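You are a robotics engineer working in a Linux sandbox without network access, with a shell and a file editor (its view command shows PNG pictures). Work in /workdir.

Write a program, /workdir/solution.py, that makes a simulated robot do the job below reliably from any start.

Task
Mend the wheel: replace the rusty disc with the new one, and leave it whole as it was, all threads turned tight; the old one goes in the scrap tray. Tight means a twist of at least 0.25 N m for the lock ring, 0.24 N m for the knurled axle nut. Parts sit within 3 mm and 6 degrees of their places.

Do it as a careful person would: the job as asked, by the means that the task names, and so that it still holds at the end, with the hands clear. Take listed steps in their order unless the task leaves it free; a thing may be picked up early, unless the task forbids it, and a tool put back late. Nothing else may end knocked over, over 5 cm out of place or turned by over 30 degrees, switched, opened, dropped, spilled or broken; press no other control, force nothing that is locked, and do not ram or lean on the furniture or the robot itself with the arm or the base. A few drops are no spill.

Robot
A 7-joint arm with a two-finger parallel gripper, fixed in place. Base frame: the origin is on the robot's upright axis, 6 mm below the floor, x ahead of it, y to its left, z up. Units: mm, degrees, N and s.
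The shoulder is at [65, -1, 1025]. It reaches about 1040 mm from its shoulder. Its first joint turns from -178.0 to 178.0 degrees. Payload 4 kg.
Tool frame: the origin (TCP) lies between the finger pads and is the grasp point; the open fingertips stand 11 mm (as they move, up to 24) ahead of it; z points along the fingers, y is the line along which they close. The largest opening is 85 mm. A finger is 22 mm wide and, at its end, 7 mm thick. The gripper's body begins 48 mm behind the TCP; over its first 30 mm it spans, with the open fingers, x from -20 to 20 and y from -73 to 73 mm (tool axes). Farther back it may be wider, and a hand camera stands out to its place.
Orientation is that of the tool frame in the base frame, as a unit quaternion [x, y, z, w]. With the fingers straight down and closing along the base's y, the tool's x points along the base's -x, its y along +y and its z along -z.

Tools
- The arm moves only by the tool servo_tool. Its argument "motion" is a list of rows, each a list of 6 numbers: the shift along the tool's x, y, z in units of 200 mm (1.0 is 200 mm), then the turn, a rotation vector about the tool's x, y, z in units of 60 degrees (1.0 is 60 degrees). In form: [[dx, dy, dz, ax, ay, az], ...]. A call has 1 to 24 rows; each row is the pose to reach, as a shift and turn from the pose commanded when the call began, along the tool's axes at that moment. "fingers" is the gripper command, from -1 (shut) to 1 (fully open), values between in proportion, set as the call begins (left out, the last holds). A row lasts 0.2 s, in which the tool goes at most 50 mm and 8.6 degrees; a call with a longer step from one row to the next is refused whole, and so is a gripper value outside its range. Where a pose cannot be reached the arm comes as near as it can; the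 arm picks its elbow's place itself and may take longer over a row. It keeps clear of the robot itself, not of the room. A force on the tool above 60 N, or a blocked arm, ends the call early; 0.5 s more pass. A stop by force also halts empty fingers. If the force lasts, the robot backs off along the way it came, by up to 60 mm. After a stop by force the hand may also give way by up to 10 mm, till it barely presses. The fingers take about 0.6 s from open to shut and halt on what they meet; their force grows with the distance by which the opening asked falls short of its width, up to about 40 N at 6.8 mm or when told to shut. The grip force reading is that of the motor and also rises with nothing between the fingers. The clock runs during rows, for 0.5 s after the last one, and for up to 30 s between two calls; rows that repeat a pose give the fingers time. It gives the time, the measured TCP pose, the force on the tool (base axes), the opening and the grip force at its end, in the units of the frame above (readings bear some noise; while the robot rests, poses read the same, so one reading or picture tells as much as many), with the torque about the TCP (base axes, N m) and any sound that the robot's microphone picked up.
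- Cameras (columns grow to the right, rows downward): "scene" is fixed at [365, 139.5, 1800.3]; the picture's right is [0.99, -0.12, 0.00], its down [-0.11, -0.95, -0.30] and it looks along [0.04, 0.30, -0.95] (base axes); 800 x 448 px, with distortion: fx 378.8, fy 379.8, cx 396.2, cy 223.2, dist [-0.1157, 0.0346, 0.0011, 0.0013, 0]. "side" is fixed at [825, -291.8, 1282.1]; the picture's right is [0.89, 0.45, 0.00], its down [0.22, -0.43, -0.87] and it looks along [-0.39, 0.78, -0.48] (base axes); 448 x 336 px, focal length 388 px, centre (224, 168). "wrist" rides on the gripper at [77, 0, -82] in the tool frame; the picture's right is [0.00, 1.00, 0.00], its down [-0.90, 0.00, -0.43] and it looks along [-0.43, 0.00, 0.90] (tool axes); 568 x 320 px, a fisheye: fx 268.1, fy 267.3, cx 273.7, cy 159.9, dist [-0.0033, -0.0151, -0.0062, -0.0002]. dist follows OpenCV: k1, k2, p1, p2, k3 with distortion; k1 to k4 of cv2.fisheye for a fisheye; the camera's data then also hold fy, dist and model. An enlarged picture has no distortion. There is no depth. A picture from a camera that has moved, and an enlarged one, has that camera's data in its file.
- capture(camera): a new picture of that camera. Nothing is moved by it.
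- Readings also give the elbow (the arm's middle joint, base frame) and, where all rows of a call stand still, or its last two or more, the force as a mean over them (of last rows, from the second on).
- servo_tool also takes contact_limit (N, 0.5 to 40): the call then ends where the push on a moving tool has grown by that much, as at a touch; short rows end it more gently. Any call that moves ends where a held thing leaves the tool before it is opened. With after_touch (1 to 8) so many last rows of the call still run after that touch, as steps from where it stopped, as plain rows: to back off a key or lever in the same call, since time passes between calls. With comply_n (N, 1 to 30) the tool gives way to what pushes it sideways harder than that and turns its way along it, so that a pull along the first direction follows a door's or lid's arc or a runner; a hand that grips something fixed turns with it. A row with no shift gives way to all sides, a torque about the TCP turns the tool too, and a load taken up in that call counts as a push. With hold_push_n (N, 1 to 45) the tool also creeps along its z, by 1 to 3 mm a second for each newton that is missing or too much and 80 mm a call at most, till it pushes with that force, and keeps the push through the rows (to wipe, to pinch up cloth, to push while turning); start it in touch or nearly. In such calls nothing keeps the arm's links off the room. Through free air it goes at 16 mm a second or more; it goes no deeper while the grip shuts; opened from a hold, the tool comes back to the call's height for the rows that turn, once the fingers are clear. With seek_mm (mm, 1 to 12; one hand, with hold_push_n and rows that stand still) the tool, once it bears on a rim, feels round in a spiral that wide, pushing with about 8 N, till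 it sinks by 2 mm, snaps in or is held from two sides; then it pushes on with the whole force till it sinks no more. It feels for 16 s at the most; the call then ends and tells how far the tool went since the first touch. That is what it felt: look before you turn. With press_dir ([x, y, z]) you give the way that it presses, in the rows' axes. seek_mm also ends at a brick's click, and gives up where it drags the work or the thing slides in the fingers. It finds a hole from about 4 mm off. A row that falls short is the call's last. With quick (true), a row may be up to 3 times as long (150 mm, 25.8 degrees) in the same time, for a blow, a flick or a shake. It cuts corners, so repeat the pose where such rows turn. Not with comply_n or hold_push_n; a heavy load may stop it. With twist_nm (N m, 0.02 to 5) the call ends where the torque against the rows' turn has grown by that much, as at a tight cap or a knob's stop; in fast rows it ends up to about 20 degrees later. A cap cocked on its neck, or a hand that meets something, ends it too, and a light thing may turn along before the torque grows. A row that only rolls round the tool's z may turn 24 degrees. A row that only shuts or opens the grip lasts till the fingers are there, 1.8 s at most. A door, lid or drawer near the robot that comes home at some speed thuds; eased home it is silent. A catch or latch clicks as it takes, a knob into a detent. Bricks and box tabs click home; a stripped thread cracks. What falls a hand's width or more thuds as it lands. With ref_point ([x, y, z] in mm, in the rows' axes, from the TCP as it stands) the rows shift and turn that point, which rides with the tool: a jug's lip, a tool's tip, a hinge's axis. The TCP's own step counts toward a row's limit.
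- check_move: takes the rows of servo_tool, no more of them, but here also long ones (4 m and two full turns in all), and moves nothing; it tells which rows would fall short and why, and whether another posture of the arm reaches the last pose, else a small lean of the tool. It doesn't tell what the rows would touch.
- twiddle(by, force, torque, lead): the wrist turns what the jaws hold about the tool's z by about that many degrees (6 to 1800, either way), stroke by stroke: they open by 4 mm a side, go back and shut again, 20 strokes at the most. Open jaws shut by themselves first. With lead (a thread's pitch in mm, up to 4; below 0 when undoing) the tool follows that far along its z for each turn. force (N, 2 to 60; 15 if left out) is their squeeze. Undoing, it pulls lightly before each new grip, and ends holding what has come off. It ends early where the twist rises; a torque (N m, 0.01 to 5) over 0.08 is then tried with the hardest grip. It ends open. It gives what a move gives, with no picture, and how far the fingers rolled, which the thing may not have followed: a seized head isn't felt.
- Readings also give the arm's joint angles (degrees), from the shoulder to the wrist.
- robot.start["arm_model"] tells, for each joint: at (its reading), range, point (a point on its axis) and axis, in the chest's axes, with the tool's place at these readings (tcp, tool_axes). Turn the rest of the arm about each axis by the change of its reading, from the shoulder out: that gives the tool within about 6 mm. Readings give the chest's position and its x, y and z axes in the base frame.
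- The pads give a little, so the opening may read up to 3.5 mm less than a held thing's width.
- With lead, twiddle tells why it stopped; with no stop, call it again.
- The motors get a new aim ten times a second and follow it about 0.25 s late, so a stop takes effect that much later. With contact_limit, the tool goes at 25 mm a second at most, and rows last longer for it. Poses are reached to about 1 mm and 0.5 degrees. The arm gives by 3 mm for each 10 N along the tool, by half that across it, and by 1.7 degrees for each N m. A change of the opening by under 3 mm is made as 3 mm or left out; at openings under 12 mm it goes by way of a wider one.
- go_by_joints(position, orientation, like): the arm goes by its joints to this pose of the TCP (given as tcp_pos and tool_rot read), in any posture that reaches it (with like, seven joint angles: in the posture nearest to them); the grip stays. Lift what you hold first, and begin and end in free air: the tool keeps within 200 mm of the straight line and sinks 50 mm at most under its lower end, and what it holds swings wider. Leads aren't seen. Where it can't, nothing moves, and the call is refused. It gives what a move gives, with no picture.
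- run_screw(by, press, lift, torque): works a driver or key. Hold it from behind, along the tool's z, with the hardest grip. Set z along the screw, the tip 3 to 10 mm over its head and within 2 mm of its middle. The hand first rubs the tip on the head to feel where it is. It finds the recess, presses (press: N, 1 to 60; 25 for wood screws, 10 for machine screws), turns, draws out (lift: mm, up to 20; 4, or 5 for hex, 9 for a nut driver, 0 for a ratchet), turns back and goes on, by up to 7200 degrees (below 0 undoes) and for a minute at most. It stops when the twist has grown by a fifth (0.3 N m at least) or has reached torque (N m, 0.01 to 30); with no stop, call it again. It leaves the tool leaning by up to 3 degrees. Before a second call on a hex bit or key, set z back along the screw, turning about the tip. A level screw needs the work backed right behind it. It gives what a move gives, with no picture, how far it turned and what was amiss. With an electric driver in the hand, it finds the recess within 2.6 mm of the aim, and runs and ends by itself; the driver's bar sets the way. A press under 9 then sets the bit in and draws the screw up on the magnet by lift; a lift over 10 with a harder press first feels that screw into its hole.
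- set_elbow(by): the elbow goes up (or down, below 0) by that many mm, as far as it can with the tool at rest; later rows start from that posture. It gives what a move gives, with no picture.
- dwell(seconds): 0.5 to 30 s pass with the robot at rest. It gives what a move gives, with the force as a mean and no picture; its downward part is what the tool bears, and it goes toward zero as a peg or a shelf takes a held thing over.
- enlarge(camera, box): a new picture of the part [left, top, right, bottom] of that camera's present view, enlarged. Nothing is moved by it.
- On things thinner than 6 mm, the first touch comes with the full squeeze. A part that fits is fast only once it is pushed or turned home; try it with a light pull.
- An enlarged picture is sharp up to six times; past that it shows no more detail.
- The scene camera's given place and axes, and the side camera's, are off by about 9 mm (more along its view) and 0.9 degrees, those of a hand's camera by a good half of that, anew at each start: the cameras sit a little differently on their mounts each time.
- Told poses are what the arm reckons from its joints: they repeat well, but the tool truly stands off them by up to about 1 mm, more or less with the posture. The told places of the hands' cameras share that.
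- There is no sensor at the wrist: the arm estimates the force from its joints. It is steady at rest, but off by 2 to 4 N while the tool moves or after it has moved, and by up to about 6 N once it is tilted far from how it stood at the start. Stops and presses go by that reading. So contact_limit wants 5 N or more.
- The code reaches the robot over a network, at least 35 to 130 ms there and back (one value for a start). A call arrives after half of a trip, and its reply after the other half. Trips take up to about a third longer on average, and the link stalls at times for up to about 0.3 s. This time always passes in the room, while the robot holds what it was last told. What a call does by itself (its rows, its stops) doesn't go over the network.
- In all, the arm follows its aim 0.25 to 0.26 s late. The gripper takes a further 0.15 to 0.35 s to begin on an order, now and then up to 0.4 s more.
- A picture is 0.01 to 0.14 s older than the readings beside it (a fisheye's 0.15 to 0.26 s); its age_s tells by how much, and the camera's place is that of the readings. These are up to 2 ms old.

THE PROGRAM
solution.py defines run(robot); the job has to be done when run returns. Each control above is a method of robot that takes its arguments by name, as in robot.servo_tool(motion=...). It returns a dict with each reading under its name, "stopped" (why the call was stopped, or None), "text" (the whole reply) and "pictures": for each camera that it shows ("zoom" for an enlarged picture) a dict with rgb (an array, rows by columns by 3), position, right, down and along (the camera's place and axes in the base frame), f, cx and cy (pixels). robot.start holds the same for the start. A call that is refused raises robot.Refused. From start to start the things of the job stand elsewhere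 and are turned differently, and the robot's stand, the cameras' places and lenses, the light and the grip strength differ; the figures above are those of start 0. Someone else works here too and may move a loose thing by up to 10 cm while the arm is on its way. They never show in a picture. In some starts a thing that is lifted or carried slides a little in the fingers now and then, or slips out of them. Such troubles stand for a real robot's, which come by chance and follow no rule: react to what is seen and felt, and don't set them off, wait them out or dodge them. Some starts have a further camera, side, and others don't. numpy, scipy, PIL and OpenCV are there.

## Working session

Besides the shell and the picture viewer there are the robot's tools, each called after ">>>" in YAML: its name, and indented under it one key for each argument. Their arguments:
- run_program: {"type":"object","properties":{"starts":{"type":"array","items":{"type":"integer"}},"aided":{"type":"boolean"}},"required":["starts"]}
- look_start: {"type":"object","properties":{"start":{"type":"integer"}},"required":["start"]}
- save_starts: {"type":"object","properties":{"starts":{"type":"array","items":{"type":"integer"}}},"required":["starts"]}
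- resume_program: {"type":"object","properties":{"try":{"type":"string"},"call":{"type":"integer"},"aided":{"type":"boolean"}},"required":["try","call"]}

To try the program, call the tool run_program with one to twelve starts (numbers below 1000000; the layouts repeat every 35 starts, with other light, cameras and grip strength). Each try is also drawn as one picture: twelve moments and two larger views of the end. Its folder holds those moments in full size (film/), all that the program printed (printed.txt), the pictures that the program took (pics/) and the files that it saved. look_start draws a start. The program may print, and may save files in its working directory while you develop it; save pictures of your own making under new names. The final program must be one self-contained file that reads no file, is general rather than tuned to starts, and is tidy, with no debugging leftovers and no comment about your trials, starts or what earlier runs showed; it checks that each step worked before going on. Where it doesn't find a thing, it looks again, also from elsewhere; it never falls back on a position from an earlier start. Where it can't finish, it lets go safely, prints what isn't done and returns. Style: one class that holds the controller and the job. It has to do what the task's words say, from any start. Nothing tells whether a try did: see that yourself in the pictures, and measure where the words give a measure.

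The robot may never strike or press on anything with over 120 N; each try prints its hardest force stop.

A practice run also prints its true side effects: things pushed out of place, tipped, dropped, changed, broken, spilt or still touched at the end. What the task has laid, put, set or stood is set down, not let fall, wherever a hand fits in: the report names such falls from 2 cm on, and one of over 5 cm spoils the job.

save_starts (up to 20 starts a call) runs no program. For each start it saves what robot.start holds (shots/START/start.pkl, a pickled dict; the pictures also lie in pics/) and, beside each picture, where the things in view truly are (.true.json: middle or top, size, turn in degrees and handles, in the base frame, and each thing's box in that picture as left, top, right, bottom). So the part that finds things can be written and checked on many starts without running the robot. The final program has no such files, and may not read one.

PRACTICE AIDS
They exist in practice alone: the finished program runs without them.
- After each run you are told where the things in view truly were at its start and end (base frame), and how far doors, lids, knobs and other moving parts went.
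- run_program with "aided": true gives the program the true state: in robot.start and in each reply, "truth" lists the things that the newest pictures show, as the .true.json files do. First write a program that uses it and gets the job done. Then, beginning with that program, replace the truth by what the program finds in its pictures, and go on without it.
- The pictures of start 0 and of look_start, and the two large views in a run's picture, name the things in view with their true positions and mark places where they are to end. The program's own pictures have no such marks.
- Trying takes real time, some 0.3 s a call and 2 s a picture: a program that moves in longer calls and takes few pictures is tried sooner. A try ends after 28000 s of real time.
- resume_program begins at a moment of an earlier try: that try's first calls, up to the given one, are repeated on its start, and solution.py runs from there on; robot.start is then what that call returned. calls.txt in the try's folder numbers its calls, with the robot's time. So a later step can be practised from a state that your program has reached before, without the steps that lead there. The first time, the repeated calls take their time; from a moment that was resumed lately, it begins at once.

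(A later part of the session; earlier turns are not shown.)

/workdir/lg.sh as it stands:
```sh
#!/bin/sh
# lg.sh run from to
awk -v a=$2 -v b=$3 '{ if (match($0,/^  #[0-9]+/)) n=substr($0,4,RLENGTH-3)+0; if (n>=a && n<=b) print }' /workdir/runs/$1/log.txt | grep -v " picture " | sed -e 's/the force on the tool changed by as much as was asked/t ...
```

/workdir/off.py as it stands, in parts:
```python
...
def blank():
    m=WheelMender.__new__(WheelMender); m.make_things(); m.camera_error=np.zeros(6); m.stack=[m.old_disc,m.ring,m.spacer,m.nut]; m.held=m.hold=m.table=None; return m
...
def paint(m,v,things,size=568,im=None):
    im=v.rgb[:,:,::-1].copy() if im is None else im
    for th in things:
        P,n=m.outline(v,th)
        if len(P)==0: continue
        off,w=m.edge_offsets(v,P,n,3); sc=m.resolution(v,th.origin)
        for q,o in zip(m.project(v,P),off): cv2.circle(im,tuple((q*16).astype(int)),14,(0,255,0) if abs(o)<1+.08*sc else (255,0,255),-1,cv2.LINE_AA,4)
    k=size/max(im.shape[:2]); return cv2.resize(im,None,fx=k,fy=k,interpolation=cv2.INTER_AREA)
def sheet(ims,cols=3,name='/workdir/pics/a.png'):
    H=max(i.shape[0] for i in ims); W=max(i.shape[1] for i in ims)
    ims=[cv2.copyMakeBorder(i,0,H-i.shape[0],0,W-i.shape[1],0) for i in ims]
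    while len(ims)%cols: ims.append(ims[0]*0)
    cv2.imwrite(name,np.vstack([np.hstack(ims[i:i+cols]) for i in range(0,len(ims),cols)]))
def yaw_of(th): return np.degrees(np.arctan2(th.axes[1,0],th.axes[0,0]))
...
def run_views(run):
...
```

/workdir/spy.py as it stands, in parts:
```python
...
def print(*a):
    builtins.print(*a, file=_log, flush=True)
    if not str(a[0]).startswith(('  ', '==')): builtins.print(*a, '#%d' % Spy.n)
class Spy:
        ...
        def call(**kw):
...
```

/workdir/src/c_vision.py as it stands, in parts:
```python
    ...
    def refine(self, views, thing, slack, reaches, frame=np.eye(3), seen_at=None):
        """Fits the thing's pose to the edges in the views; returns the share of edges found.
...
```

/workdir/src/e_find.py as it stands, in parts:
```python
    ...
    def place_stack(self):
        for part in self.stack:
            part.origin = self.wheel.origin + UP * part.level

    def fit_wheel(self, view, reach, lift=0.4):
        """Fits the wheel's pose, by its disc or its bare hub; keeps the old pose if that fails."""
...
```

```bash
cd /workdir && grep -n "picture" runs/018_start4/log.txt | head -30; tail -30 runs/018_start4/log.txt | cut -c1-250; cat > t10.py <<'E'
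from off import *
g=run_views('018_start4')
ims=[]
for k in range(2,26):
    v=g(k)
    if v.model is None and v.dist is None:
        im=cv2.resize(v.rgb[:,:,::-1],(300,300),interpolation=cv2.INTER_AREA); cv2.putText(im,str(k),(5,20),0,0.7,(0,255,255),2); ims.append(im)
sheet(ims,6)
E
python3 t10.py
```

```text
1:  #3 picture 0 wrist
2:  #4 picture 1 scene
5:  #8 picture 2 wrist
6:  #9 picture 3 zoom
9:  #13 picture 4 zoom
11:  #14 picture 5 scene
14:  #18 picture 6 wrist
15:  #19 picture 7 zoom
16:  #20 picture 8 zoom
17:  #21 picture 9 scene
20:  #25 picture 10 wrist
21:  #26 picture 11 zoom
24:  #30 picture 12 zoom
25:  #31 picture 13 wrist
27:  #34 picture 14 zoom
28:  #35 picture 15 wrist
30:  #38 picture 16 zoom
31:  #39 picture 17 wrist
34:  #43 picture 18 zoom
36:  #46 picture 19 zoom
39:  #50 picture 20 zoom
41:  #53 picture 21 zoom
43:  #56 picture 22 zoom
45:  #59 picture 23 zoom
47:  #62 picture 24 zoom
49:  #65 picture 25 zoom
52:  #67 picture 26 scene
55:  #71 picture 27 wrist
56:  #72 picture 28 zoom
59:  #76 picture 29 zoom
  File "solution.py", line 1301, in run
    m.mend(); print('DONE')
    ~~~~~~^^
  File "solution.py", line 1254, in mend
    self.insist(self.survey, attempts=3)
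    ~~~~~~~~~~~^^^^^^^^^^^^^^^^^^^^^^^^^
  File "solution.py", line 1230, in insist
    return step(*arguments)
  File "solution.py", line 853, in survey
    views, centre = self.calibrate(), self.wheel.origin
                    ~~~~~~~~~~~~~~^^
  File "solution.py", line 791, in calibrate
    raise self.Mishap("the wheel was lost from view")
<run_path>.WheelMender.Mishap: the wheel was lost from view

FAILED the wheel was lost from view
  #113 picture 43 scene
  #114 picture 44 wrist
  #116 picture 45 scene
  #117 picture 46 wrist
  #118 136s [494.7, 352.6, 927.8] y248.8 [0.3 0. ] F [2.0, 0.5, 0.3] Tz -0.01 g 85.1 0.0 
  cpu 7.645575532 cal [0. 0. 0. 0. 0. 0.]
   {'name': 'rear scooter wheel', 'centre': [495.0, 353.0, 814.0], 'size': [312.0, 312.0, 143.0], 'yaw': -35.0, 'tilt': 0, 'foot_top_z': [742.0, 885.0]}
   {'name': 'new disc', 'centre': [227.0, 513.0, 749.0], 'size': [135.0, 135.0, 12.0], 'yaw': -126.0, 'tilt': 0, 'foot_top_z': [743.0, 755.0]}
   {'name': 'axle spacer', 'centre': [495.0, 353.0, 847.0], 'size': [29.0, 29.0, 24.0], 'yaw': -35.0, 'tilt': 0, 'foot_top_z': [835.0, 859.0]}
   {'name': 'lock ring', 'centre': [495.0, 353.0, 828.0], 'size': [41.0, 41.0, 12.0], 'yaw': 47.0, 'tilt': 0, 'foot_top_z': [822.0, 834.0]}
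   {'name': 'knurled axle nut', 'centre': [495.0, 353.0, 869.0], 'size': [31.0, 31.0, 13.0], 'yaw': -79.0, 'tilt': 0, 'foot_top_z': [862.0, 875.0]}
   {'name': 'rusty disc', 'centre': [495.0, 353.0, 815.0], 'size': [135.0, 135.0, 12.0], 'yaw': -35.0, 'tilt': 0, 'foot_top_z': [809.0, 821.0]}
   {'name': 'scrap tray', 'centre': [705.0, 72.0, 756.0], 'size': [190.0, 190.0, 28.0], 'yaw': -54.0, 'tilt': 0, 'foot_top_z': [742.0, 770.0]}
   {'name': 'leaflet', 'centre': [740.0, 566.0, 875.0], 'size': [420.0, 193.0, 265.0], 'yaw': -41.0, 'tilt': 0, 'foot_top_z': [742.0, 1008.0]}
```

View /workdir/pics/a.png

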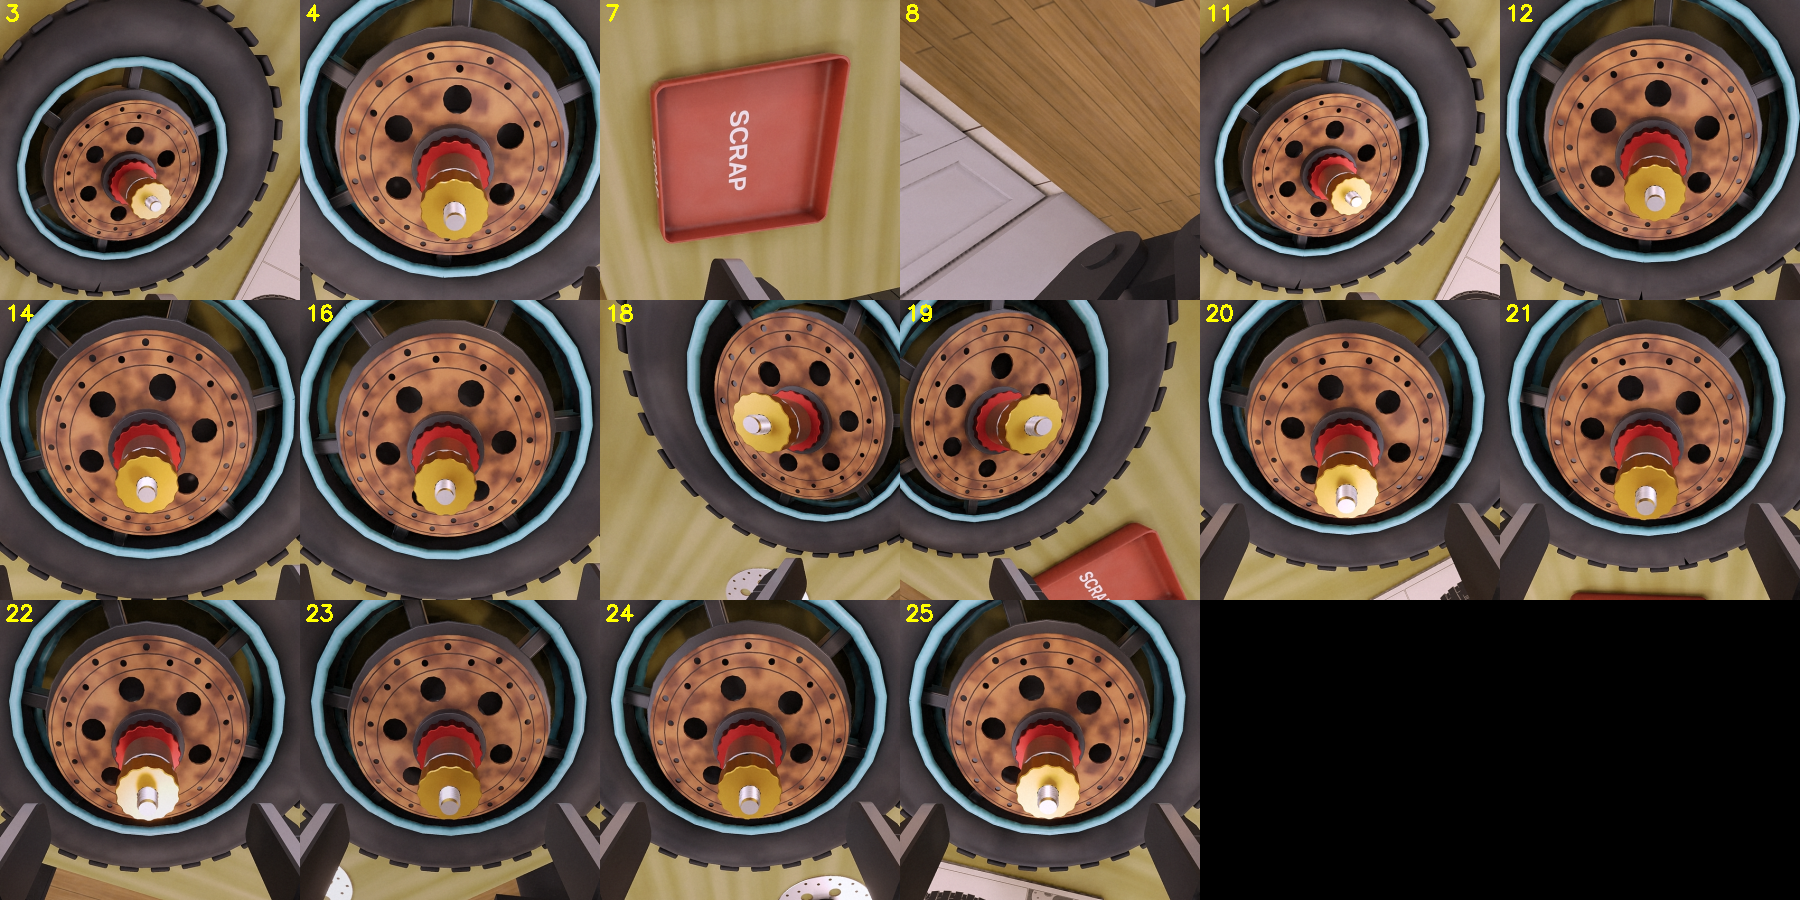

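```bash
cd /workdir && cat > t11.py <<'E'
from off import *
g=run_views('018_start4')
m=blank()
orig=m.fit_level
def fl(v,t,r,l=1.0):
    f=orig(v,t,r,l); print('   fit_level',r,round(f,2),t.origin,round(yaw_of(t),1)); return f
m.fit_level=fl
ims=[]
m.wheel.origin=np.array([495.,353,740])
for k in (3,4):
    v=g(k); print(k,m.fit_wheel(v,20,12 if k==3 else 5),m.wheel.origin)
    ims.append(paint(m,v,[m.wheel],450))
m.wheel.origin=np.array([495.,353,740])
views=[];seen=[]
for k in (11,12,14,16,18,19,20,21,22,23,24,25):
    v=g(k); print(k,m.fit_wheel(v,20,12 if k==11 else 5),m.wheel.origin)
    if k>11: views.append(v); seen.append(m.wheel.origin); m.wheel.origin=np.mean(seen,0)
m.place_stack()
print(m.refine(views, m.wheel, [20, 20, 20, 0.1, 0.1, 5], (2, 2, 2, 1, 1, 0.6, 0.4),seen_at=np.array(seen)),m.camera_error,m.wheel.origin,yaw_of(m.wheel))
m.place_stack()
for v in views[:6]: ims.append(paint(m,v,[m.wheel],450))
sheet(ims,4)
E
python3 t11.py
```

```text
   fit_level 0 0.57 [496.99 352.12 738.21] 46.0
   fit_level 9 0.91 [492.98 349.51 745.73] 24.7
3 True [492.98 349.51 745.73]
   fit_level 0 0.88 [492.67 350.97 747.29] 24.7
4 True [492.67 350.97 747.29]
   fit_level 0 0.67 [496.9  352.05 738.48] 72.4
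   fit_level 9 0.9 [492.95 349.47 745.81] 24.7
11 True [492.95 349.47 745.81]
   fit_level 0 0.89 [492.82 350.68 747.38] 24.7
12 True [492.82 350.68 747.38]
   fit_level 0 0.33 [492.98 350.65 749.18] 60.5
   fit_level 9 0.9 [495.4  355.43 747.34] 24.7
14 True [495.4  355.43 747.34]
   fit_level 0 0.33 [494.66 352.35 748.32] 30.9
   fit_level 9 0.85 [498.94 351.37 747.19] 24.7
16 True [498.94 351.37 747.19]
   fit_level 0 0.39 [495.23 351.83 748.09] 24.5
   fit_level 9 0.8 [498.21 354.03 746.85] 50.7
18 True [498.21 354.03 746.85]
   fit_level 0 0.74 [496.18 353.74 744.51] 82.7
19 True [496.18 353.74 744.51]
   fit_level 0 0.71 [496.47 351.42 743.95] 86.7
20 True [496.47 351.42 743.95]
   fit_level 0 0.55 [495.38 351.71 744.75] 86.5
   fit_level 9 0.84 [492.88 352.43 747.46] 84.7
21 True [492.88 352.43 747.46]
   fit_level 0 0.52 [495.09 352.58 743.97] 86.2
   fit_level 9 0.86 [494.42 354.89 747.36] 84.7
22 True [494.42 354.89 747.36]
   fit_level 0 0.73 [495.21 353.45 744.85] 103.1
23 True [495.21 353.45 744.85]
   fit_level 0 0.78 [495.89 353.71 743.99] 137.6
24 True [495.89 353.71 743.99]
   fit_level 0 0.59 [496.19 352.11 744.88] 146.7
   fit_level 9 0.83 [496.93 349.57 747.27] 144.7
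25 True [496.93 349.57 747.27]
0.963442850532161 [-0.3   1.32  0.67 -0.13  0.73 -0.06] [495.76 352.16 747.42] 144.97623312695302
```

View /workdir/pics/a.png

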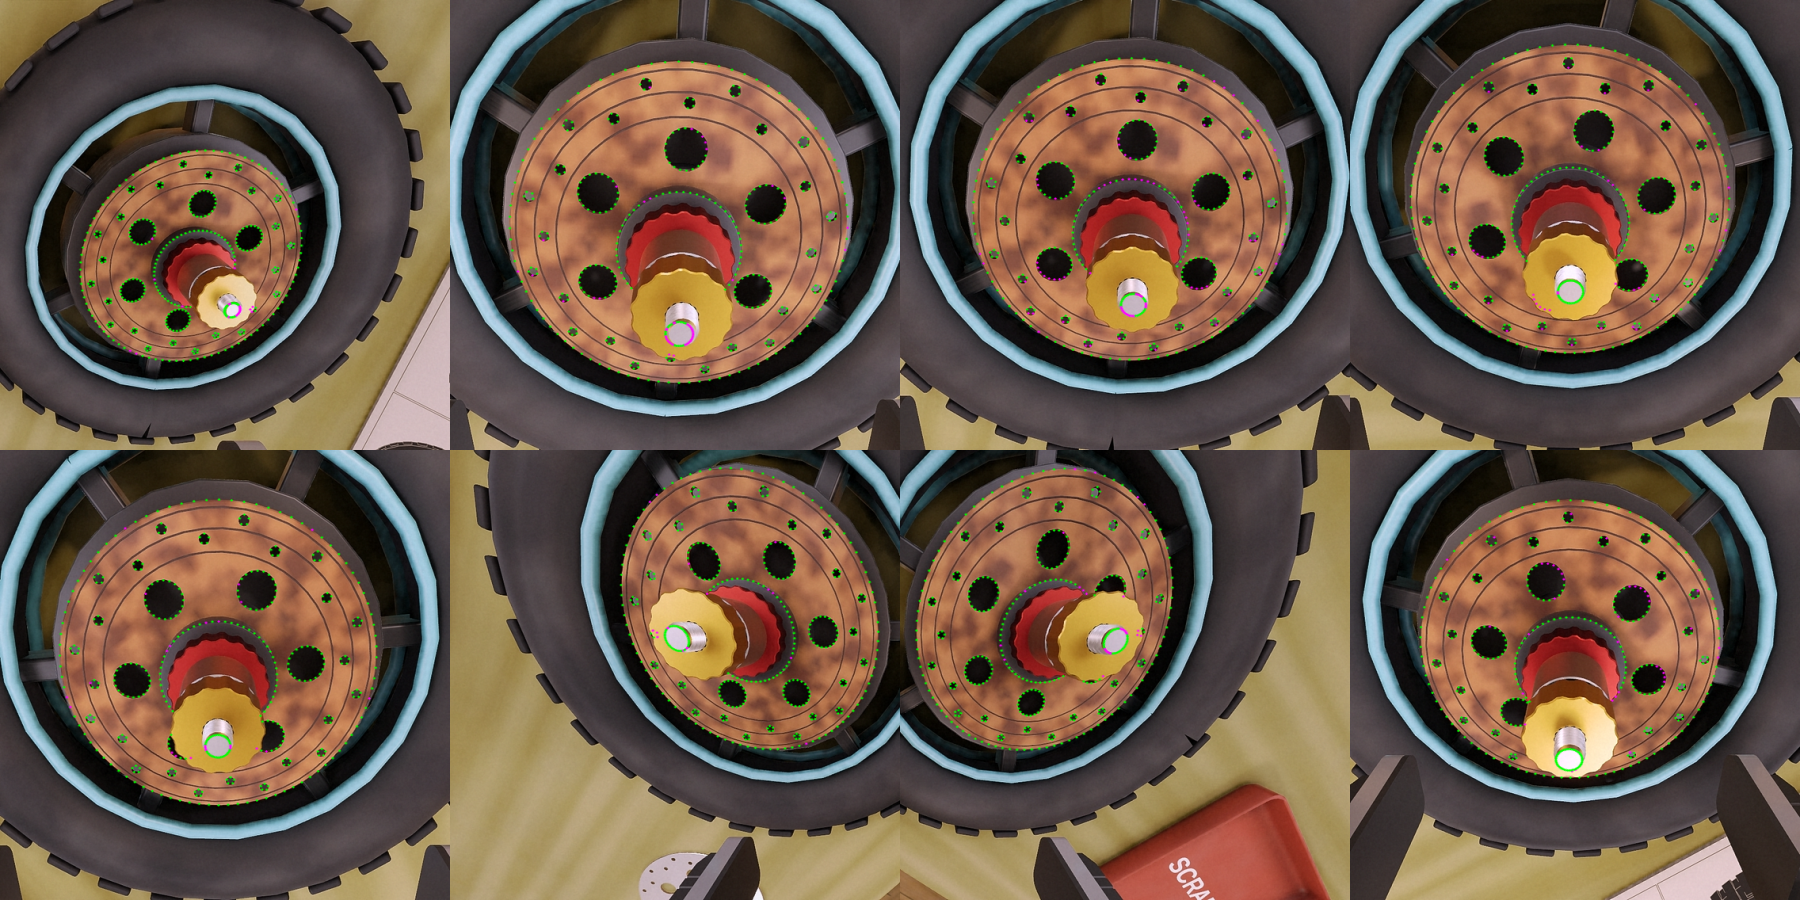

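```bash
cd /workdir && ./lg.sh 018_start0 205 262; grep -n "picture" runs/018_start0/log.txt | awk '{print $2,$4,$5}' | tr '\n' ';' | cut -c1-3000 | tail -c 700
```

```text
 #205 337s [222.2, 569.6, 817.5] y14.1 [-0. 0.1] F [0.7, 0.4, -1.3] Tz -0.03 g 85.3 0.0 {'fingers': 1.0}
 #206 338s [222.5, 569.1, 849.9] y14.1 [-0. 0.1] F [0.3, -0.7, -1.5] Tz -0.1 g 85.3 0.0 
 #207 341s [437.9, 534.1, 926.5] y54.8 [-0.4 0. ] F [0.0, -0.1, -0.4] Tz -0.04 g 85.3 0.0 
== level rusty disc 66.85 0.95 [437.1 534.97 746.18] 2.0 2.0
 #210 344s [437.8, 534.3, 926.8] y54.7 [-0.2 0. ] F [-0.1, -0.3, -1.1] Tz -0.04 g 64.5 0.1 {'fingers': 0.51}
 #211 344s [437.3, 534.4, 914.0] y54.7 [-0.1 -0.1] F [-1.4, -0.3, -0.5] Tz 0.0 g 64.5 0.2 
 #212 348s [437.4, 534.4, 844.2] y54.7 [-0.1 -0.1] F [-0.4, -1.4, -0.5] Tz -0.08 g 64.5 0.0 {'contact': 8.0}
== level rusty disc 67.04 0.91 [436.97 534.86 746.18] 2.0 2.0
 #215 350s [437.5, 534.6, 842.2] y54.7 [-0.3 -0. ] F [-0.3, 0.4, 0.6] Tz 0.04 g 64.5 0.1 
 #216 352s [437.1, 534.9, 842.4] y54.7 [-0.3 -0. ] F [0.2, 1.0, 1.0] Tz 0.04 g 49.7 39.7 {'fingers': -1.0}
 truth rusty disc [436.0, 535.0, 825.0] -58.0 0
 #217 354s [437.1, 535.0, 848.3] y54.7 [-0.3 -0. ] F [-0.1, -0.7, -4.5] Tz -0.11 g 49.7 39.5 {'contact': 14}
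 truth rusty disc [436.0, 535.0, 907.0] -58.0 0
 #218 356s [437.0, 535.5, 930.8] y54.7 [-0.3 -0. ] F [-0.4, -1.1, -4.5] Tz -0.02 g 49.7 39.8 
== pose 0.0 [640.96 229.74 779.52] 22 0
 truth rusty disc [530.0, 395.0, 789.0] -72.0 33
 #219 359s [540.9, 379.6, 853.3] y37.9 [-0.2 -0.2] F [-0.2, -0.7, -0.7] Tz 0.02 g 25.9 2.9 
 | stopped in row 14: the held thing left the tool
Trying again: the rusty disc slipped out of the fingers.
 #220 360s [540.9, 379.6, 853.5] y37.9 [-0.2 -0.2] F [0.5, -1.1, -0.4] Tz 0.03 g 40.0 0.1 {'fingers': -0.06}
 #221 362s [540.9, 379.6, 853.5] y37.9 [-0.1 -0.1] F [0.4, -1.0, -0.4] Tz 0.03 g 85.3 0.0 {'fingers': 1.0}
 #222 363s [540.9, 378.9, 956.7] y38.4 [0.1 0. ] F [-0.1, -0.1, -1.1] Tz -0.16 g 85.3 0.0 
== likely [(np.float64(0.74), array([395., 589., 818.])), (np.float64(0.73), array([825., -25., 733.])), (np.float64(0.72), array([364., 585., 800.])), (np.float64(0.65),
== confirm rusty disc 0.28 [381.36 598.07 802.54] 38 8.8 0.53
== confirm rusty disc 0.88 [843.23 -62.22 706.9 ] 33 -82.9 0.77
== confirm rusty disc 0.42 [343.69 598.32 783.03] 37 -10.4 0.23
 #228 372s [540.8, 379.2, 956.4] y158.3 [0.2 0.2] F [0.2, 0.3, -2.0] Tz -0.09 g 85.3 0.1 
== likely [(np.float64(0.82), array([822., 836., 733.])), (np.float64(0.66), array([764., 855., 733.])), (np.float64(0.64), array([533., 394., 779.])), (np.float64(0.57),
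== confirm rusty disc 0.46 [820.05 832.23 738.75] 30 -47.2 0.87
== confirm rusty disc 0.42 [778.44 894.51 706.5 ] 26 -76.0 0.87
== confirm rusty disc 0.7 [532.96 393.88 781.32] 32 -7.4 0.85
== pose 26.9 [538.43 384.94 798.04] 121 30
 #234 380s [538.8, 385.1, 849.7] y121.7 [-15.2 24.5] F [0.4, -0.6, -1.2] Tz -0.06 g 85.3 0.1 
== again rusty disc 0.33 [-1.92 0.12 4.59] 5 27.6
Trying again: the rusty disc is not where it was.
 #237 384s [530.0, 396.4, 956.5] y40.1 [0.3 0.1] F [-1.1, 0.3, -0.9] Tz 0.01 g 85.3 0.0 
== likely [(np.float64(0.83), array([823., -33., 733.])), (np.float64(0.7), array([374., 600., 800.])), (np.float64(0.63), array([521., 380., 733.])), (np.float64(0.61), 
== confirm rusty disc 0.87 [810.65 10.65 756.13] 32 -32.4 0.77
== confirm rusty disc 0.45 [374.32 602.81 801.18] 41 4.8 0.46
== confirm rusty disc 0.32 [522.65 384.32 760.41] 17 -11.7 0.75
 #243 393s [530.3, 396.1, 956.3] y159.9 [ 0.1 -0. ] F [-0.5, 1.1, -1.8] Tz -0.06 g 85.3 0.0 
== likely [(np.float64(0.87), array([828., 828., 733.])), (np.float64(0.61), array([534., 394., 779.])), (np.float64(0.61), array([838., 602., 733.])), (np.float64(0.57),
== confirm rusty disc 0.51 [860.94 850.44 712.15] 27 -70.8 0.85
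== confirm rusty disc 0.29 [541.49 387.99 771.07] 33 -18.1 0.78
== confirm rusty disc 0.35 [872.08 618.81 708.03] 35 -83.6 0.45
 #249 403s [531.4, 396.3, 851.0] y4.8 [-0.2 0.2] F [1.1, 1.2, -0.9] Tz 0.04 g 85.3 0.2 
 #250 405s [530.8, 397.2, 956.2] y-80.2 [-0.3 -0.2] F [0.1, 0.4, -1.8] Tz -0.05 g 84.8 0.0 
== likely [(np.float64(0.88), array([437., 599., 818.])), (np.float64(0.84), array([426., 612., 818.])), (np.float64(0.8), array([381., 589., 800.])), (np.float64(0.76), 
== confirm rusty disc 0.42 [442.59 618.25 796.08] 41 -0.2 0.3
== confirm rusty disc 0.44 [425.17 627.34 799.34] 39 4.5 0.23
== confirm rusty disc 0.41 [387.39 601.97 803.28] 37 10.5 0.34
 #256 414s [437.3, 535.3, 956.0] y54.7 [-0.1 -0.1] F [1.4, -1.4, -0.4] Tz -0.07 g 85.3 0.0 
== likely [(np.float64(0.81), array([534., 387., 779.])), (np.float64(0.64), array([536., 269., 733.])), (np.float64(0.57), array([259., 809., 733.])), (np.float64(0.53),
== confirm rusty disc 0.83 [530.8 393.85 788.41] 33 -0.9 0.78
== pose 28.0 [536.45 384.78 805.12] 122 30
 #260 421s [536.3, 385.4, 872.2] y121.9 [-15.2 24.6] F [-1.4, 0.1, -1.8] Tz -0.21 g 85.3 0.1 
== again rusty disc 0.94 [-0.32 0.91 0.39] 33 -0.5
44 115 zoom;#347 116 wrist;#348 117 zoom;#349 118 zoom;#350 119 zoom;#354 120 wrist;#355 121 zoom;#356 122 zoom;#357 123 zoom;#360 124 wrist;#361 125 zoom;#364 126 zoom;#369 127 zoom;#375 128 wrist;#376 129 zoom;#377 130 zoom;#378 131 zoom;#381 132 wrist;#382 133 zoom;#383 134 zoom;#384 135 zoom;#388 136 wrist;#389 137 zoom;#390 138 zoom;#391 139 zoom;#394 140 wrist;#395 141 zoom;#398 142 zoom;#403 143 zoom;#409 144 wrist;#410 145 zoom;#411 146 zoom;#412 147 zoom;#415 148 wrist;#416 149 zoom;#417 150 zoom;#418 151 zoom;#422 152 wrist;#423 153 zoom;#424 154 zoom;#425 155 zoom;#428 156 wrist;#429 157 zoom;#432 158 zoom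;#437 159 zoom;#439 160 scene;#440 161 wrist;#442 162 scene;#443 163 wrist;
```

```bash
cd /workdir && grep -n "Trying\|FAILED" runs/018_start1[012]/printed.txt | head -40; ./lg.sh 018_start10 108 150
```

```text
runs/018_start10/printed.txt:1:Trying again: the axle nut slipped out of the fingers. #118
runs/018_start10/printed.txt:2:Trying again: the axle nut was not seen on the axle. #130
runs/018_start10/printed.txt:3:Trying again: the axle nut was not seen on the axle. #140
runs/018_start10/printed.txt:4:Trying again: the axle nut was not seen on the axle. #150
runs/018_start10/printed.txt:5:Trying again: the axle nut was not seen on the axle. #160
runs/018_start10/printed.txt:6:Trying again: the axle nut is not where it was. #169
runs/018_start10/printed.txt:7:Trying again: the axle nut is not where it was. #191
runs/018_start10/printed.txt:8:FAILED the axle nut was not seen on the axle #200
runs/018_start11/printed.txt:1:Trying again: the new disc slipped out of the fingers. #277
runs/018_start11/printed.txt:2:Trying again: the new disc could not be made out in the fingers. #335
runs/018_start11/printed.txt:3:Trying again: the new disc could not be made out in the fingers. #338
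runs/018_start11/printed.txt:4:Trying again: the new disc could not be made out in the fingers. #341
runs/018_start11/printed.txt:5:Trying again: the new disc could not be made out in the fingers. #344
runs/018_start11/printed.txt:6:Trying again: the new disc could not be made out in the fingers. #347
runs/018_start11/printed.txt:7:Trying again: the new disc could not be made out in the fingers. #350
runs/018_start11/printed.txt:8:FAILED the new disc could not be made out in the fingers #353
runs/018_start12/printed.txt:1:Trying again: the rusty disc is not where it was. #233
runs/018_start12/printed.txt:2:Trying again: the rusty disc is not where it was. #243
runs/018_start12/printed.txt:3:Trying again: the rusty disc is not in the tray. #280
runs/018_start12/printed.txt:4:Trying again: the rusty disc is not in the tray. #299
runs/018_start12/printed.txt:5:Trying again: the rusty disc is not in the tray. #318
runs/018_start12/printed.txt:6:Trying again: the rusty disc is not in the tray. #337
runs/018_start12/printed.txt:7:Trying again: the rusty disc is not in the tray. #356
runs/018_start12/printed.txt:8:FAILED the rusty disc is not in the tray #375
 #108 173s [567.3, 286.8, 889.8] y194.4 [ 0. -0.1] F [0.2, 0.2, -1.2] Tz 0.04 g 32.0 42.8 
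 #109 175s [567.3, 286.8, 889.9] y194.4 [ 0. -0.1] F [0.4, 0.2, -1.2] Tz 0.01 g 46.1 0.0 {'fingers': 0.08}
 #110 180s [568.1, 286.7, 890.8] y224.2 [0.1 0. ] F [-0.5, -0.4, -0.6] Tz -0.07 g 46.1 0.0 
== level axle nut 125.97 0.9 [567.85 286.5 738.18] 166.4 -145.8
 #114 182s [567.7, 286.3, 890.3] y224.5 [0. 0.] F [-0.3, -0.4, -0.1] Tz -0.12 g 46.1 0.1 
 #115 184s [567.8, 286.4, 889.7] y224.5 [0. 0.] F [0.0, 0.9, 0.3] Tz -0.02 g 31.6 42.7 {'fingers': -1.0}
 truth knurled axle nut [568.0, 287.0, 871.0] 84.0 0
 #116 189s [567.9, 286.6, 891.0] y194.5 [-0. 0.1] F [-1.7, 1.2, -0.9] Tz -0.06 g 31.6 42.5 
 truth knurled axle nut [568.0, 286.0, 878.0] 84.0 0
 #117 192s [568.0, 286.0, 898.1] y194.4 [-0. 0.1] F [-0.6, 1.0, -2.8] Tz -0.02 g 31.6 43.0 {'contact': 8.0}
 truth knurled axle nut [568.0, 286.0, 880.0] 84.0 16
 #118 193s [568.0, 286.3, 919.0] y194.4 [-0. 0.1] F [1.4, 0.8, -0.6] Tz 0.06 g 0.0 32.6 
 | stopped in row 2: the held thing left the tool
Trying again: the axle nut slipped out of the fingers.
 #119 194s [568.0, 286.2, 918.9] y194.4 [-0. 0.1] F [1.5, 0.8, -0.5] Tz 0.05 g 13.9 0.2 {'fingers': -0.67}
 #120 195s [568.0, 286.2, 918.9] y194.4 [-0. 0.1] F [1.5, 0.8, -0.6] Tz 0.06 g 85.2 0.0 {'fingers': 1.0}
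 #121 200s [568.2, 286.6, 920.1] y37.2 [0. 0.] F [0.2, -0.5, -1.1] Tz 0.0 g 85.2 0.2 
 #122 201s [568.2, 286.8, 948.5] y29.7 [-0. 0.1] F [0.1, -0.4, -1.2] Tz 0.02 g 85.2 0.0 
== confirm axle nut 0.88 [567.9 285.78 881.65] 16 132.9 0.66
 #126 207s [567.7, 286.3, 919.4] y232.1 [ 0.2 -0.1] F [0.4, 1.0, 0.2] Tz -0.04 g 85.2 0.1 
 #127 208s [568.0, 286.1, 918.9] y224.4 [ 0.3 -0. ] F [-0.7, 2.0, -1.2] Tz 0.11 g 85.2 0.0 
== level axle nut 136.91 0.27 [567.77 286.72 738.18] 166.4 20.5
Trying again: the axle nut was not seen on the axle.
 #131 214s [567.2, 286.7, 920.6] y21.8 [-0.1 -0.1] F [-0.1, -0.5, -0.8] Tz 0.18 g 85.2 0.1 
 #132 214s [567.3, 286.6, 948.6] y29.3 [-0.1 -0.1] F [-0.8, -0.9, -1.4] Tz -0.12 g 85.2 0.0 
== confirm axle nut 0.88 [568.35 285.87 881.58] 16 132.9 0.66
 #136 220s [567.2, 287.4, 919.7] y232.4 [-0.1 -0.2] F [1.1, 0.0, -0.3] Tz -0.02 g 85.2 0.1 
 #137 221s [568.3, 286.9, 919.2] y224.4 [0. 0.] F [0.8, 1.2, -0.8] Tz 0.11 g 85.2 0.0 
== level axle nut 135.93 0.27 [567.65 286.36 738.18] 166.4 25.9
Trying again: the axle nut was not seen on the axle.
 #141 227s [567.5, 285.9, 920.2] y21.7 [-0.1 -0.2] F [1.1, 1.6, -0.3] Tz 0.08 g 85.2 0.1 
 #142 228s [567.6, 285.6, 948.2] y29.4 [-0.1 0.2] F [0.0, 0.6, -2.0] Tz 0.13 g 85.2 0.0 
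== confirm axle nut 0.88 [568.03 285.95 881.96] 16 133.3 0.66
 #146 234s [567.5, 286.6, 919.5] y232.3 [ 0.2 -0.2] F [-0.8, 1.5, -0.3] Tz 0.01 g 85.2 0.0 
 #147 235s [567.6, 286.3, 919.5] y224.5 [ 0.2 -0.2] F [2.7, 1.6, -1.5] Tz -0.09 g 85.2 0.0 
== level axle nut 136.81 0.3 [567.65 286.49 738.18] 166.4 19.9
Trying again: the axle nut was not seen on the axle.
```

```bash
cd /workdir && cat > pv.py <<'E'
# pv.py run:call[,call..] ... -> sheet of the pictures taken at those calls
from off import *
import re
ims=[]
for a in sys.argv[1:]:
    run,calls=a.split(':'); g=run_views(run)
    idx={int(x):int(y) for x,y in re.findall(r'#(\d+) picture (\d+)',open(f'runs/{run}/log.txt').read())}
    want=[]
    for c in calls.split(','):
        lo,hi=(c.split('-')+[c])[:2]; want+=[k for k in idx if int(lo)<=k<=int(hi)]
    for c in want:
        v=g(idx[c]); k=450/max(v.rgb.shape[:2]); im=cv2.resize(v.rgb[:,:,::-1],None,fx=k,fy=k,interpolation=cv2.INTER_AREA); cv2.putText(im,f'{run[-2:]} #{c} v{idx[c]}',(5,20),0,0.6,(0,255,255),2); ims.append(im)
sheet(ims,min(4,len(ims)))
E
./lg.sh 018_start11 268 338 | cut -c1-150; python3 pv.py 018_start0:224,233,236,259 018_start10:124,130 018_start11:335 018_start12:233,243,236-240
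```

```text
 #268 441s [216.7, 689.3, 837.2] y77.1 [-0.1 0.3] F [0.9, -0.6, -1.6] Tz -0.01 g 64.0 0.0 {'fingers': 0.51}
 #269 442s [217.6, 688.7, 836.9] y77.1 [-0.1 0.3] F [0.4, -0.5, -2.1] Tz 0.01 g 64.0 0.1 
 #270 445s [217.5, 688.0, 781.1] y77.1 [-0.1 0.1] F [0.2, 0.6, 0.0] Tz 0.04 g 64.0 0.1 {'contact': 8.0}
== again new disc 0.94 [-0.1 0.23 0.12] 0 -0.5
 #273 447s [216.6, 689.1, 781.4] y77.2 [-0.1 0.3] F [0.3, 0.5, 0.0] Tz 0.04 g 64.0 0.0 
 #274 449s [216.9, 688.4, 756.7] y77.1 [-0.1 0.3] F [1.1, -0.3, -0.5] Tz 0.03 g 64.0 0.1 {'contact': 8.0}
 #275 451s [216.8, 688.4, 757.8] y77.2 [-0.1 0.1] F [1.2, 0.1, -0.5] Tz 0.01 g 50.2 37.5 {'fingers': -1.0}
 truth new disc [217.0, 688.0, 753.0] 98.0 0
 #276 453s [217.1, 688.5, 772.6] y77.1 [-0.1 0.1] F [1.4, 0.7, -2.7] Tz -0.03 g 50.2 37.6 {'contact': 14}
 truth new disc [216.0, 688.0, 738.0] 98.0 0
 #277 454s [216.6, 688.7, 821.3] y77.2 [-0. -0.2] F [1.0, -1.4, -1.1] Tz 0.03 g 0.0 26.3 
 | stopped in row 4: the held thing left the tool
Trying again: the new disc slipped out of the fingers.
 #278 456s [216.5, 688.6, 821.0] y77.2 [-0. -0.2] F [0.9, -1.5, -1.2] Tz 0.04 g 13.9 0.1 {'fingers': -0.67}
 #279 456s [216.3, 688.3, 835.2] y77.2 [-0. -0.2] F [0.6, -1.3, -1.7] Tz 0.11 g 13.9 0.2 
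 #280 458s [216.4, 688.4, 835.5] y77.2 [-0. -0.2] F [0.6, -1.3, -1.1] Tz 0.11 g 85.1 0.2 {'fingers': 1.0}
 #281 459s [213.0, 675.4, 941.2] y77.2 [-0. -0.2] F [0.8, 0.3, -1.9] Tz -0.04 g 85.1 0.2 
== likely [(np.float64(0.61), array([750., 497., 719.])), (np.float64(0.56), array([765., 265., 719.])), (np.float64(0.52), array([768., 251., 742.]))
== confirm new disc 0.35 [713.27 524.51 742.31] 38 -37.5 0.82
== confirm new disc 0.19 [810. 218.57 692.1 ] 35 -85.0 0.33
== confirm new disc 0.53 [729.32 293.85 763.55] 35 -13.5 0.6
 #287 468s [213.7, 675.4, 941.6] y197.4 [-0.2 0.1] F [0.5, -0.2, -1.5] Tz -0.06 g 85.1 0.0 
== likely [(np.float64(0.75), array([358., 503., 786.])), (np.float64(0.74), array([663., 218., 742.])), (np.float64(0.74), array([423., 333., 804.]))
== confirm new disc 0.44 [372.04 481.37 766.95] 39 -13.4 0.28
== confirm new disc 0.85 [708.85 182.06 718.6 ] 22 -44.5 0.05
== confirm new disc 0.31 [439.95 316.57 785.84] 34 9.6 0.29
 #293 478s [213.5, 675.9, 835.4] y42.5 [-0. 0.1] F [1.5, -0.6, 0.3] Tz -0.05 g 85.1 0.0 
 #294 480s [213.2, 675.5, 942.4] y-42.7 [0. 0.4] F [1.4, -1.3, -0.3] Tz 0.02 g 85.1 0.1 
== likely [(np.float64(0.73), array([ 90., 1035., 719.])), (np.float64(0.65), array([ 55., 1017., 719.])), (np.float64(0.61), array([-53., 906., 719.]
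== confirm new disc 0.33 [ 75.2 1075.81 694.92] 35 -81.9 0.47
== confirm new disc 0.31 [ 58.88 1011.15 719.7 ] 35 -57.2 0.74
== confirm new disc 0.11 [-79.88 935.47 693.22] 35 -83.2 0.72
 #300 488s [426.3, 445.4, 942.1] y50.9 [0.1 0. ] F [0.6, 0.2, -0.6] Tz 0.16 g 85.1 0.2 
== likely [(np.float64(0.93), array([762., 143., 764.])), (np.float64(0.72), array([390., 198., 719.])), (np.float64(0.68), array([649., 36., 719.])),
== confirm new disc 0.41 [773.87 112.18 741.45] 30 -30.3 0.38
== confirm new disc 0.39 [383.78 171.66 697.79] 47 -89.4 0.48
== confirm new disc 0.53 [661.22 34.56 722.49] 32 -51.9 0.17
 #306 497s [427.2, 445.3, 942.3] y170.9 [0.1 0.2] F [0.4, -1.6, -0.8] Tz -0.08 g 85.1 0.0 
== likely [(np.float64(0.91), array([ 885., 1134., 719.])), (np.float64(0.79), array([712., 550., 719.])), (np.float64(0.72), array([740., 540., 719.]
== confirm new disc 0.42 [ 919.86 1189.28 691.24] 23 -73.5 0.19
== confirm new disc 0.26 [747.12 550.61 694.62] 39 -85.9 0.6
== confirm new disc 0.42 [740.73 542.81 713.52] 39 -67.2 0.25
 #312 506s [426.9, 446.4, 913.1] y15.6 [-0.1 -0. ] F [0.5, -0.3, -0.6] Tz 0.03 g 85.1 0.0 
 #313 509s [426.1, 446.5, 942.6] y-69.6 [0.2 0.3] F [1.0, -0.9, -0.8] Tz 0.21 g 85.1 0.1 
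== likely [(np.float64(0.75), array([898., 663., 719.])), (np.float64(0.68), array([215., 692., 742.])), (np.float64(0.57), array([705., 753., 719.]))
== confirm new disc 0.38 [891.15 649.29 723.35] 36 -54.2 0.76
== confirm new disc 0.96 [215.31 689.93 737.88] 0 -0.3 0.78
== pose 1.0 [215.36 689.85 757.24] 122 0
 #318 519s [250.5, 649.5, 835.6] y90.2 [ 0.1 -0.2] F [0.5, -0.5, -0.4] Tz -0.1 g 85.1 0.1 
 #319 520s [215.7, 689.7, 835.2] y122.3 [-0. -0.3] F [1.7, -0.1, -0.3] Tz 0.08 g 85.1 0.0 
== again new disc 0.94 [ 0.38 -1.97 -0.97] 0 -0.9
 #322 523s [215.9, 689.8, 835.7] y122.0 [-0.1 -0.1] F [1.6, 0.3, -0.3] Tz 0.05 g 64.4 0.0 {'fingers': 0.51}
 #323 524s [216.3, 688.8, 835.6] y122.5 [0. 0.] F [1.7, 0.8, -0.7] Tz 0.0 g 64.4 0.0 
 #324 527s [216.4, 687.6, 779.7] y122.5 [-0.2 -0. ] F [1.2, -0.1, 0.1] Tz 0.02 g 64.4 0.0 {'contact': 8.0}
== again new disc 0.94 [0.19 0.15 0.37] 0 -0.5
 #327 529s [216.4, 687.6, 780.2] y122.5 [-0.2 -0. ] F [1.2, -0.1, 0.1] Tz 0.02 g 64.4 0.1 
 #328 531s [216.1, 688.5, 756.3] y122.5 [-0.2 -0. ] F [2.1, -0.1, -1.2] Tz -0.01 g 64.4 0.0 {'contact': 8.0}
 #329 533s [215.9, 688.3, 756.2] y122.5 [-0.2 -0. ] F [1.9, -0.4, -1.0] Tz -0.04 g 49.5 38.1 {'fingers': -1.0}
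 truth new disc [216.0, 689.0, 753.0] 98.0 0
 #330 535s [215.7, 689.0, 771.4] y122.5 [-0.2 -0. ] F [1.7, 0.1, -2.3] Tz -0.15 g 49.5 37.7 {'contact': 14}
 truth new disc [216.0, 688.0, 818.0] 98.0 0
 #331 536s [215.9, 688.0, 835.5] y122.5 [-0.2 -0. ] F [1.1, 0.1, -2.3] Tz -0.07 g 49.5 37.2 
 truth new disc [341.0, 449.0, 894.0] 24.0 0
 #332 541s [341.4, 448.7, 912.7] y52.0 [0. 0.] F [1.2, -0.9, -1.9] Tz -0.03 g 49.5 36.6 
 truth new disc [391.0, 353.0, 893.0] -5.0 0
 #333 543s [391.0, 353.6, 911.5] y23.5 [0.1 0.2] F [0.4, -0.7, -2.5] Tz 0.01 g 49.5 36.7 
== hold before [-0.17 -0.05 24.91] 0.045374424683009146
== held 0.55
Trying again: the new disc could not be made out in the fingers.
 #336 546s [391.3, 353.7, 911.2] y24.2 [0.1 0.1] F [0.6, -0.9, -2.5] Tz 0.01 g 49.5 36.9 
== hold before [-0.17 -0.05 24.91] 0.045374424683009146
== held 0.54
Trying again: the new disc could not be made out in the fingers.
```

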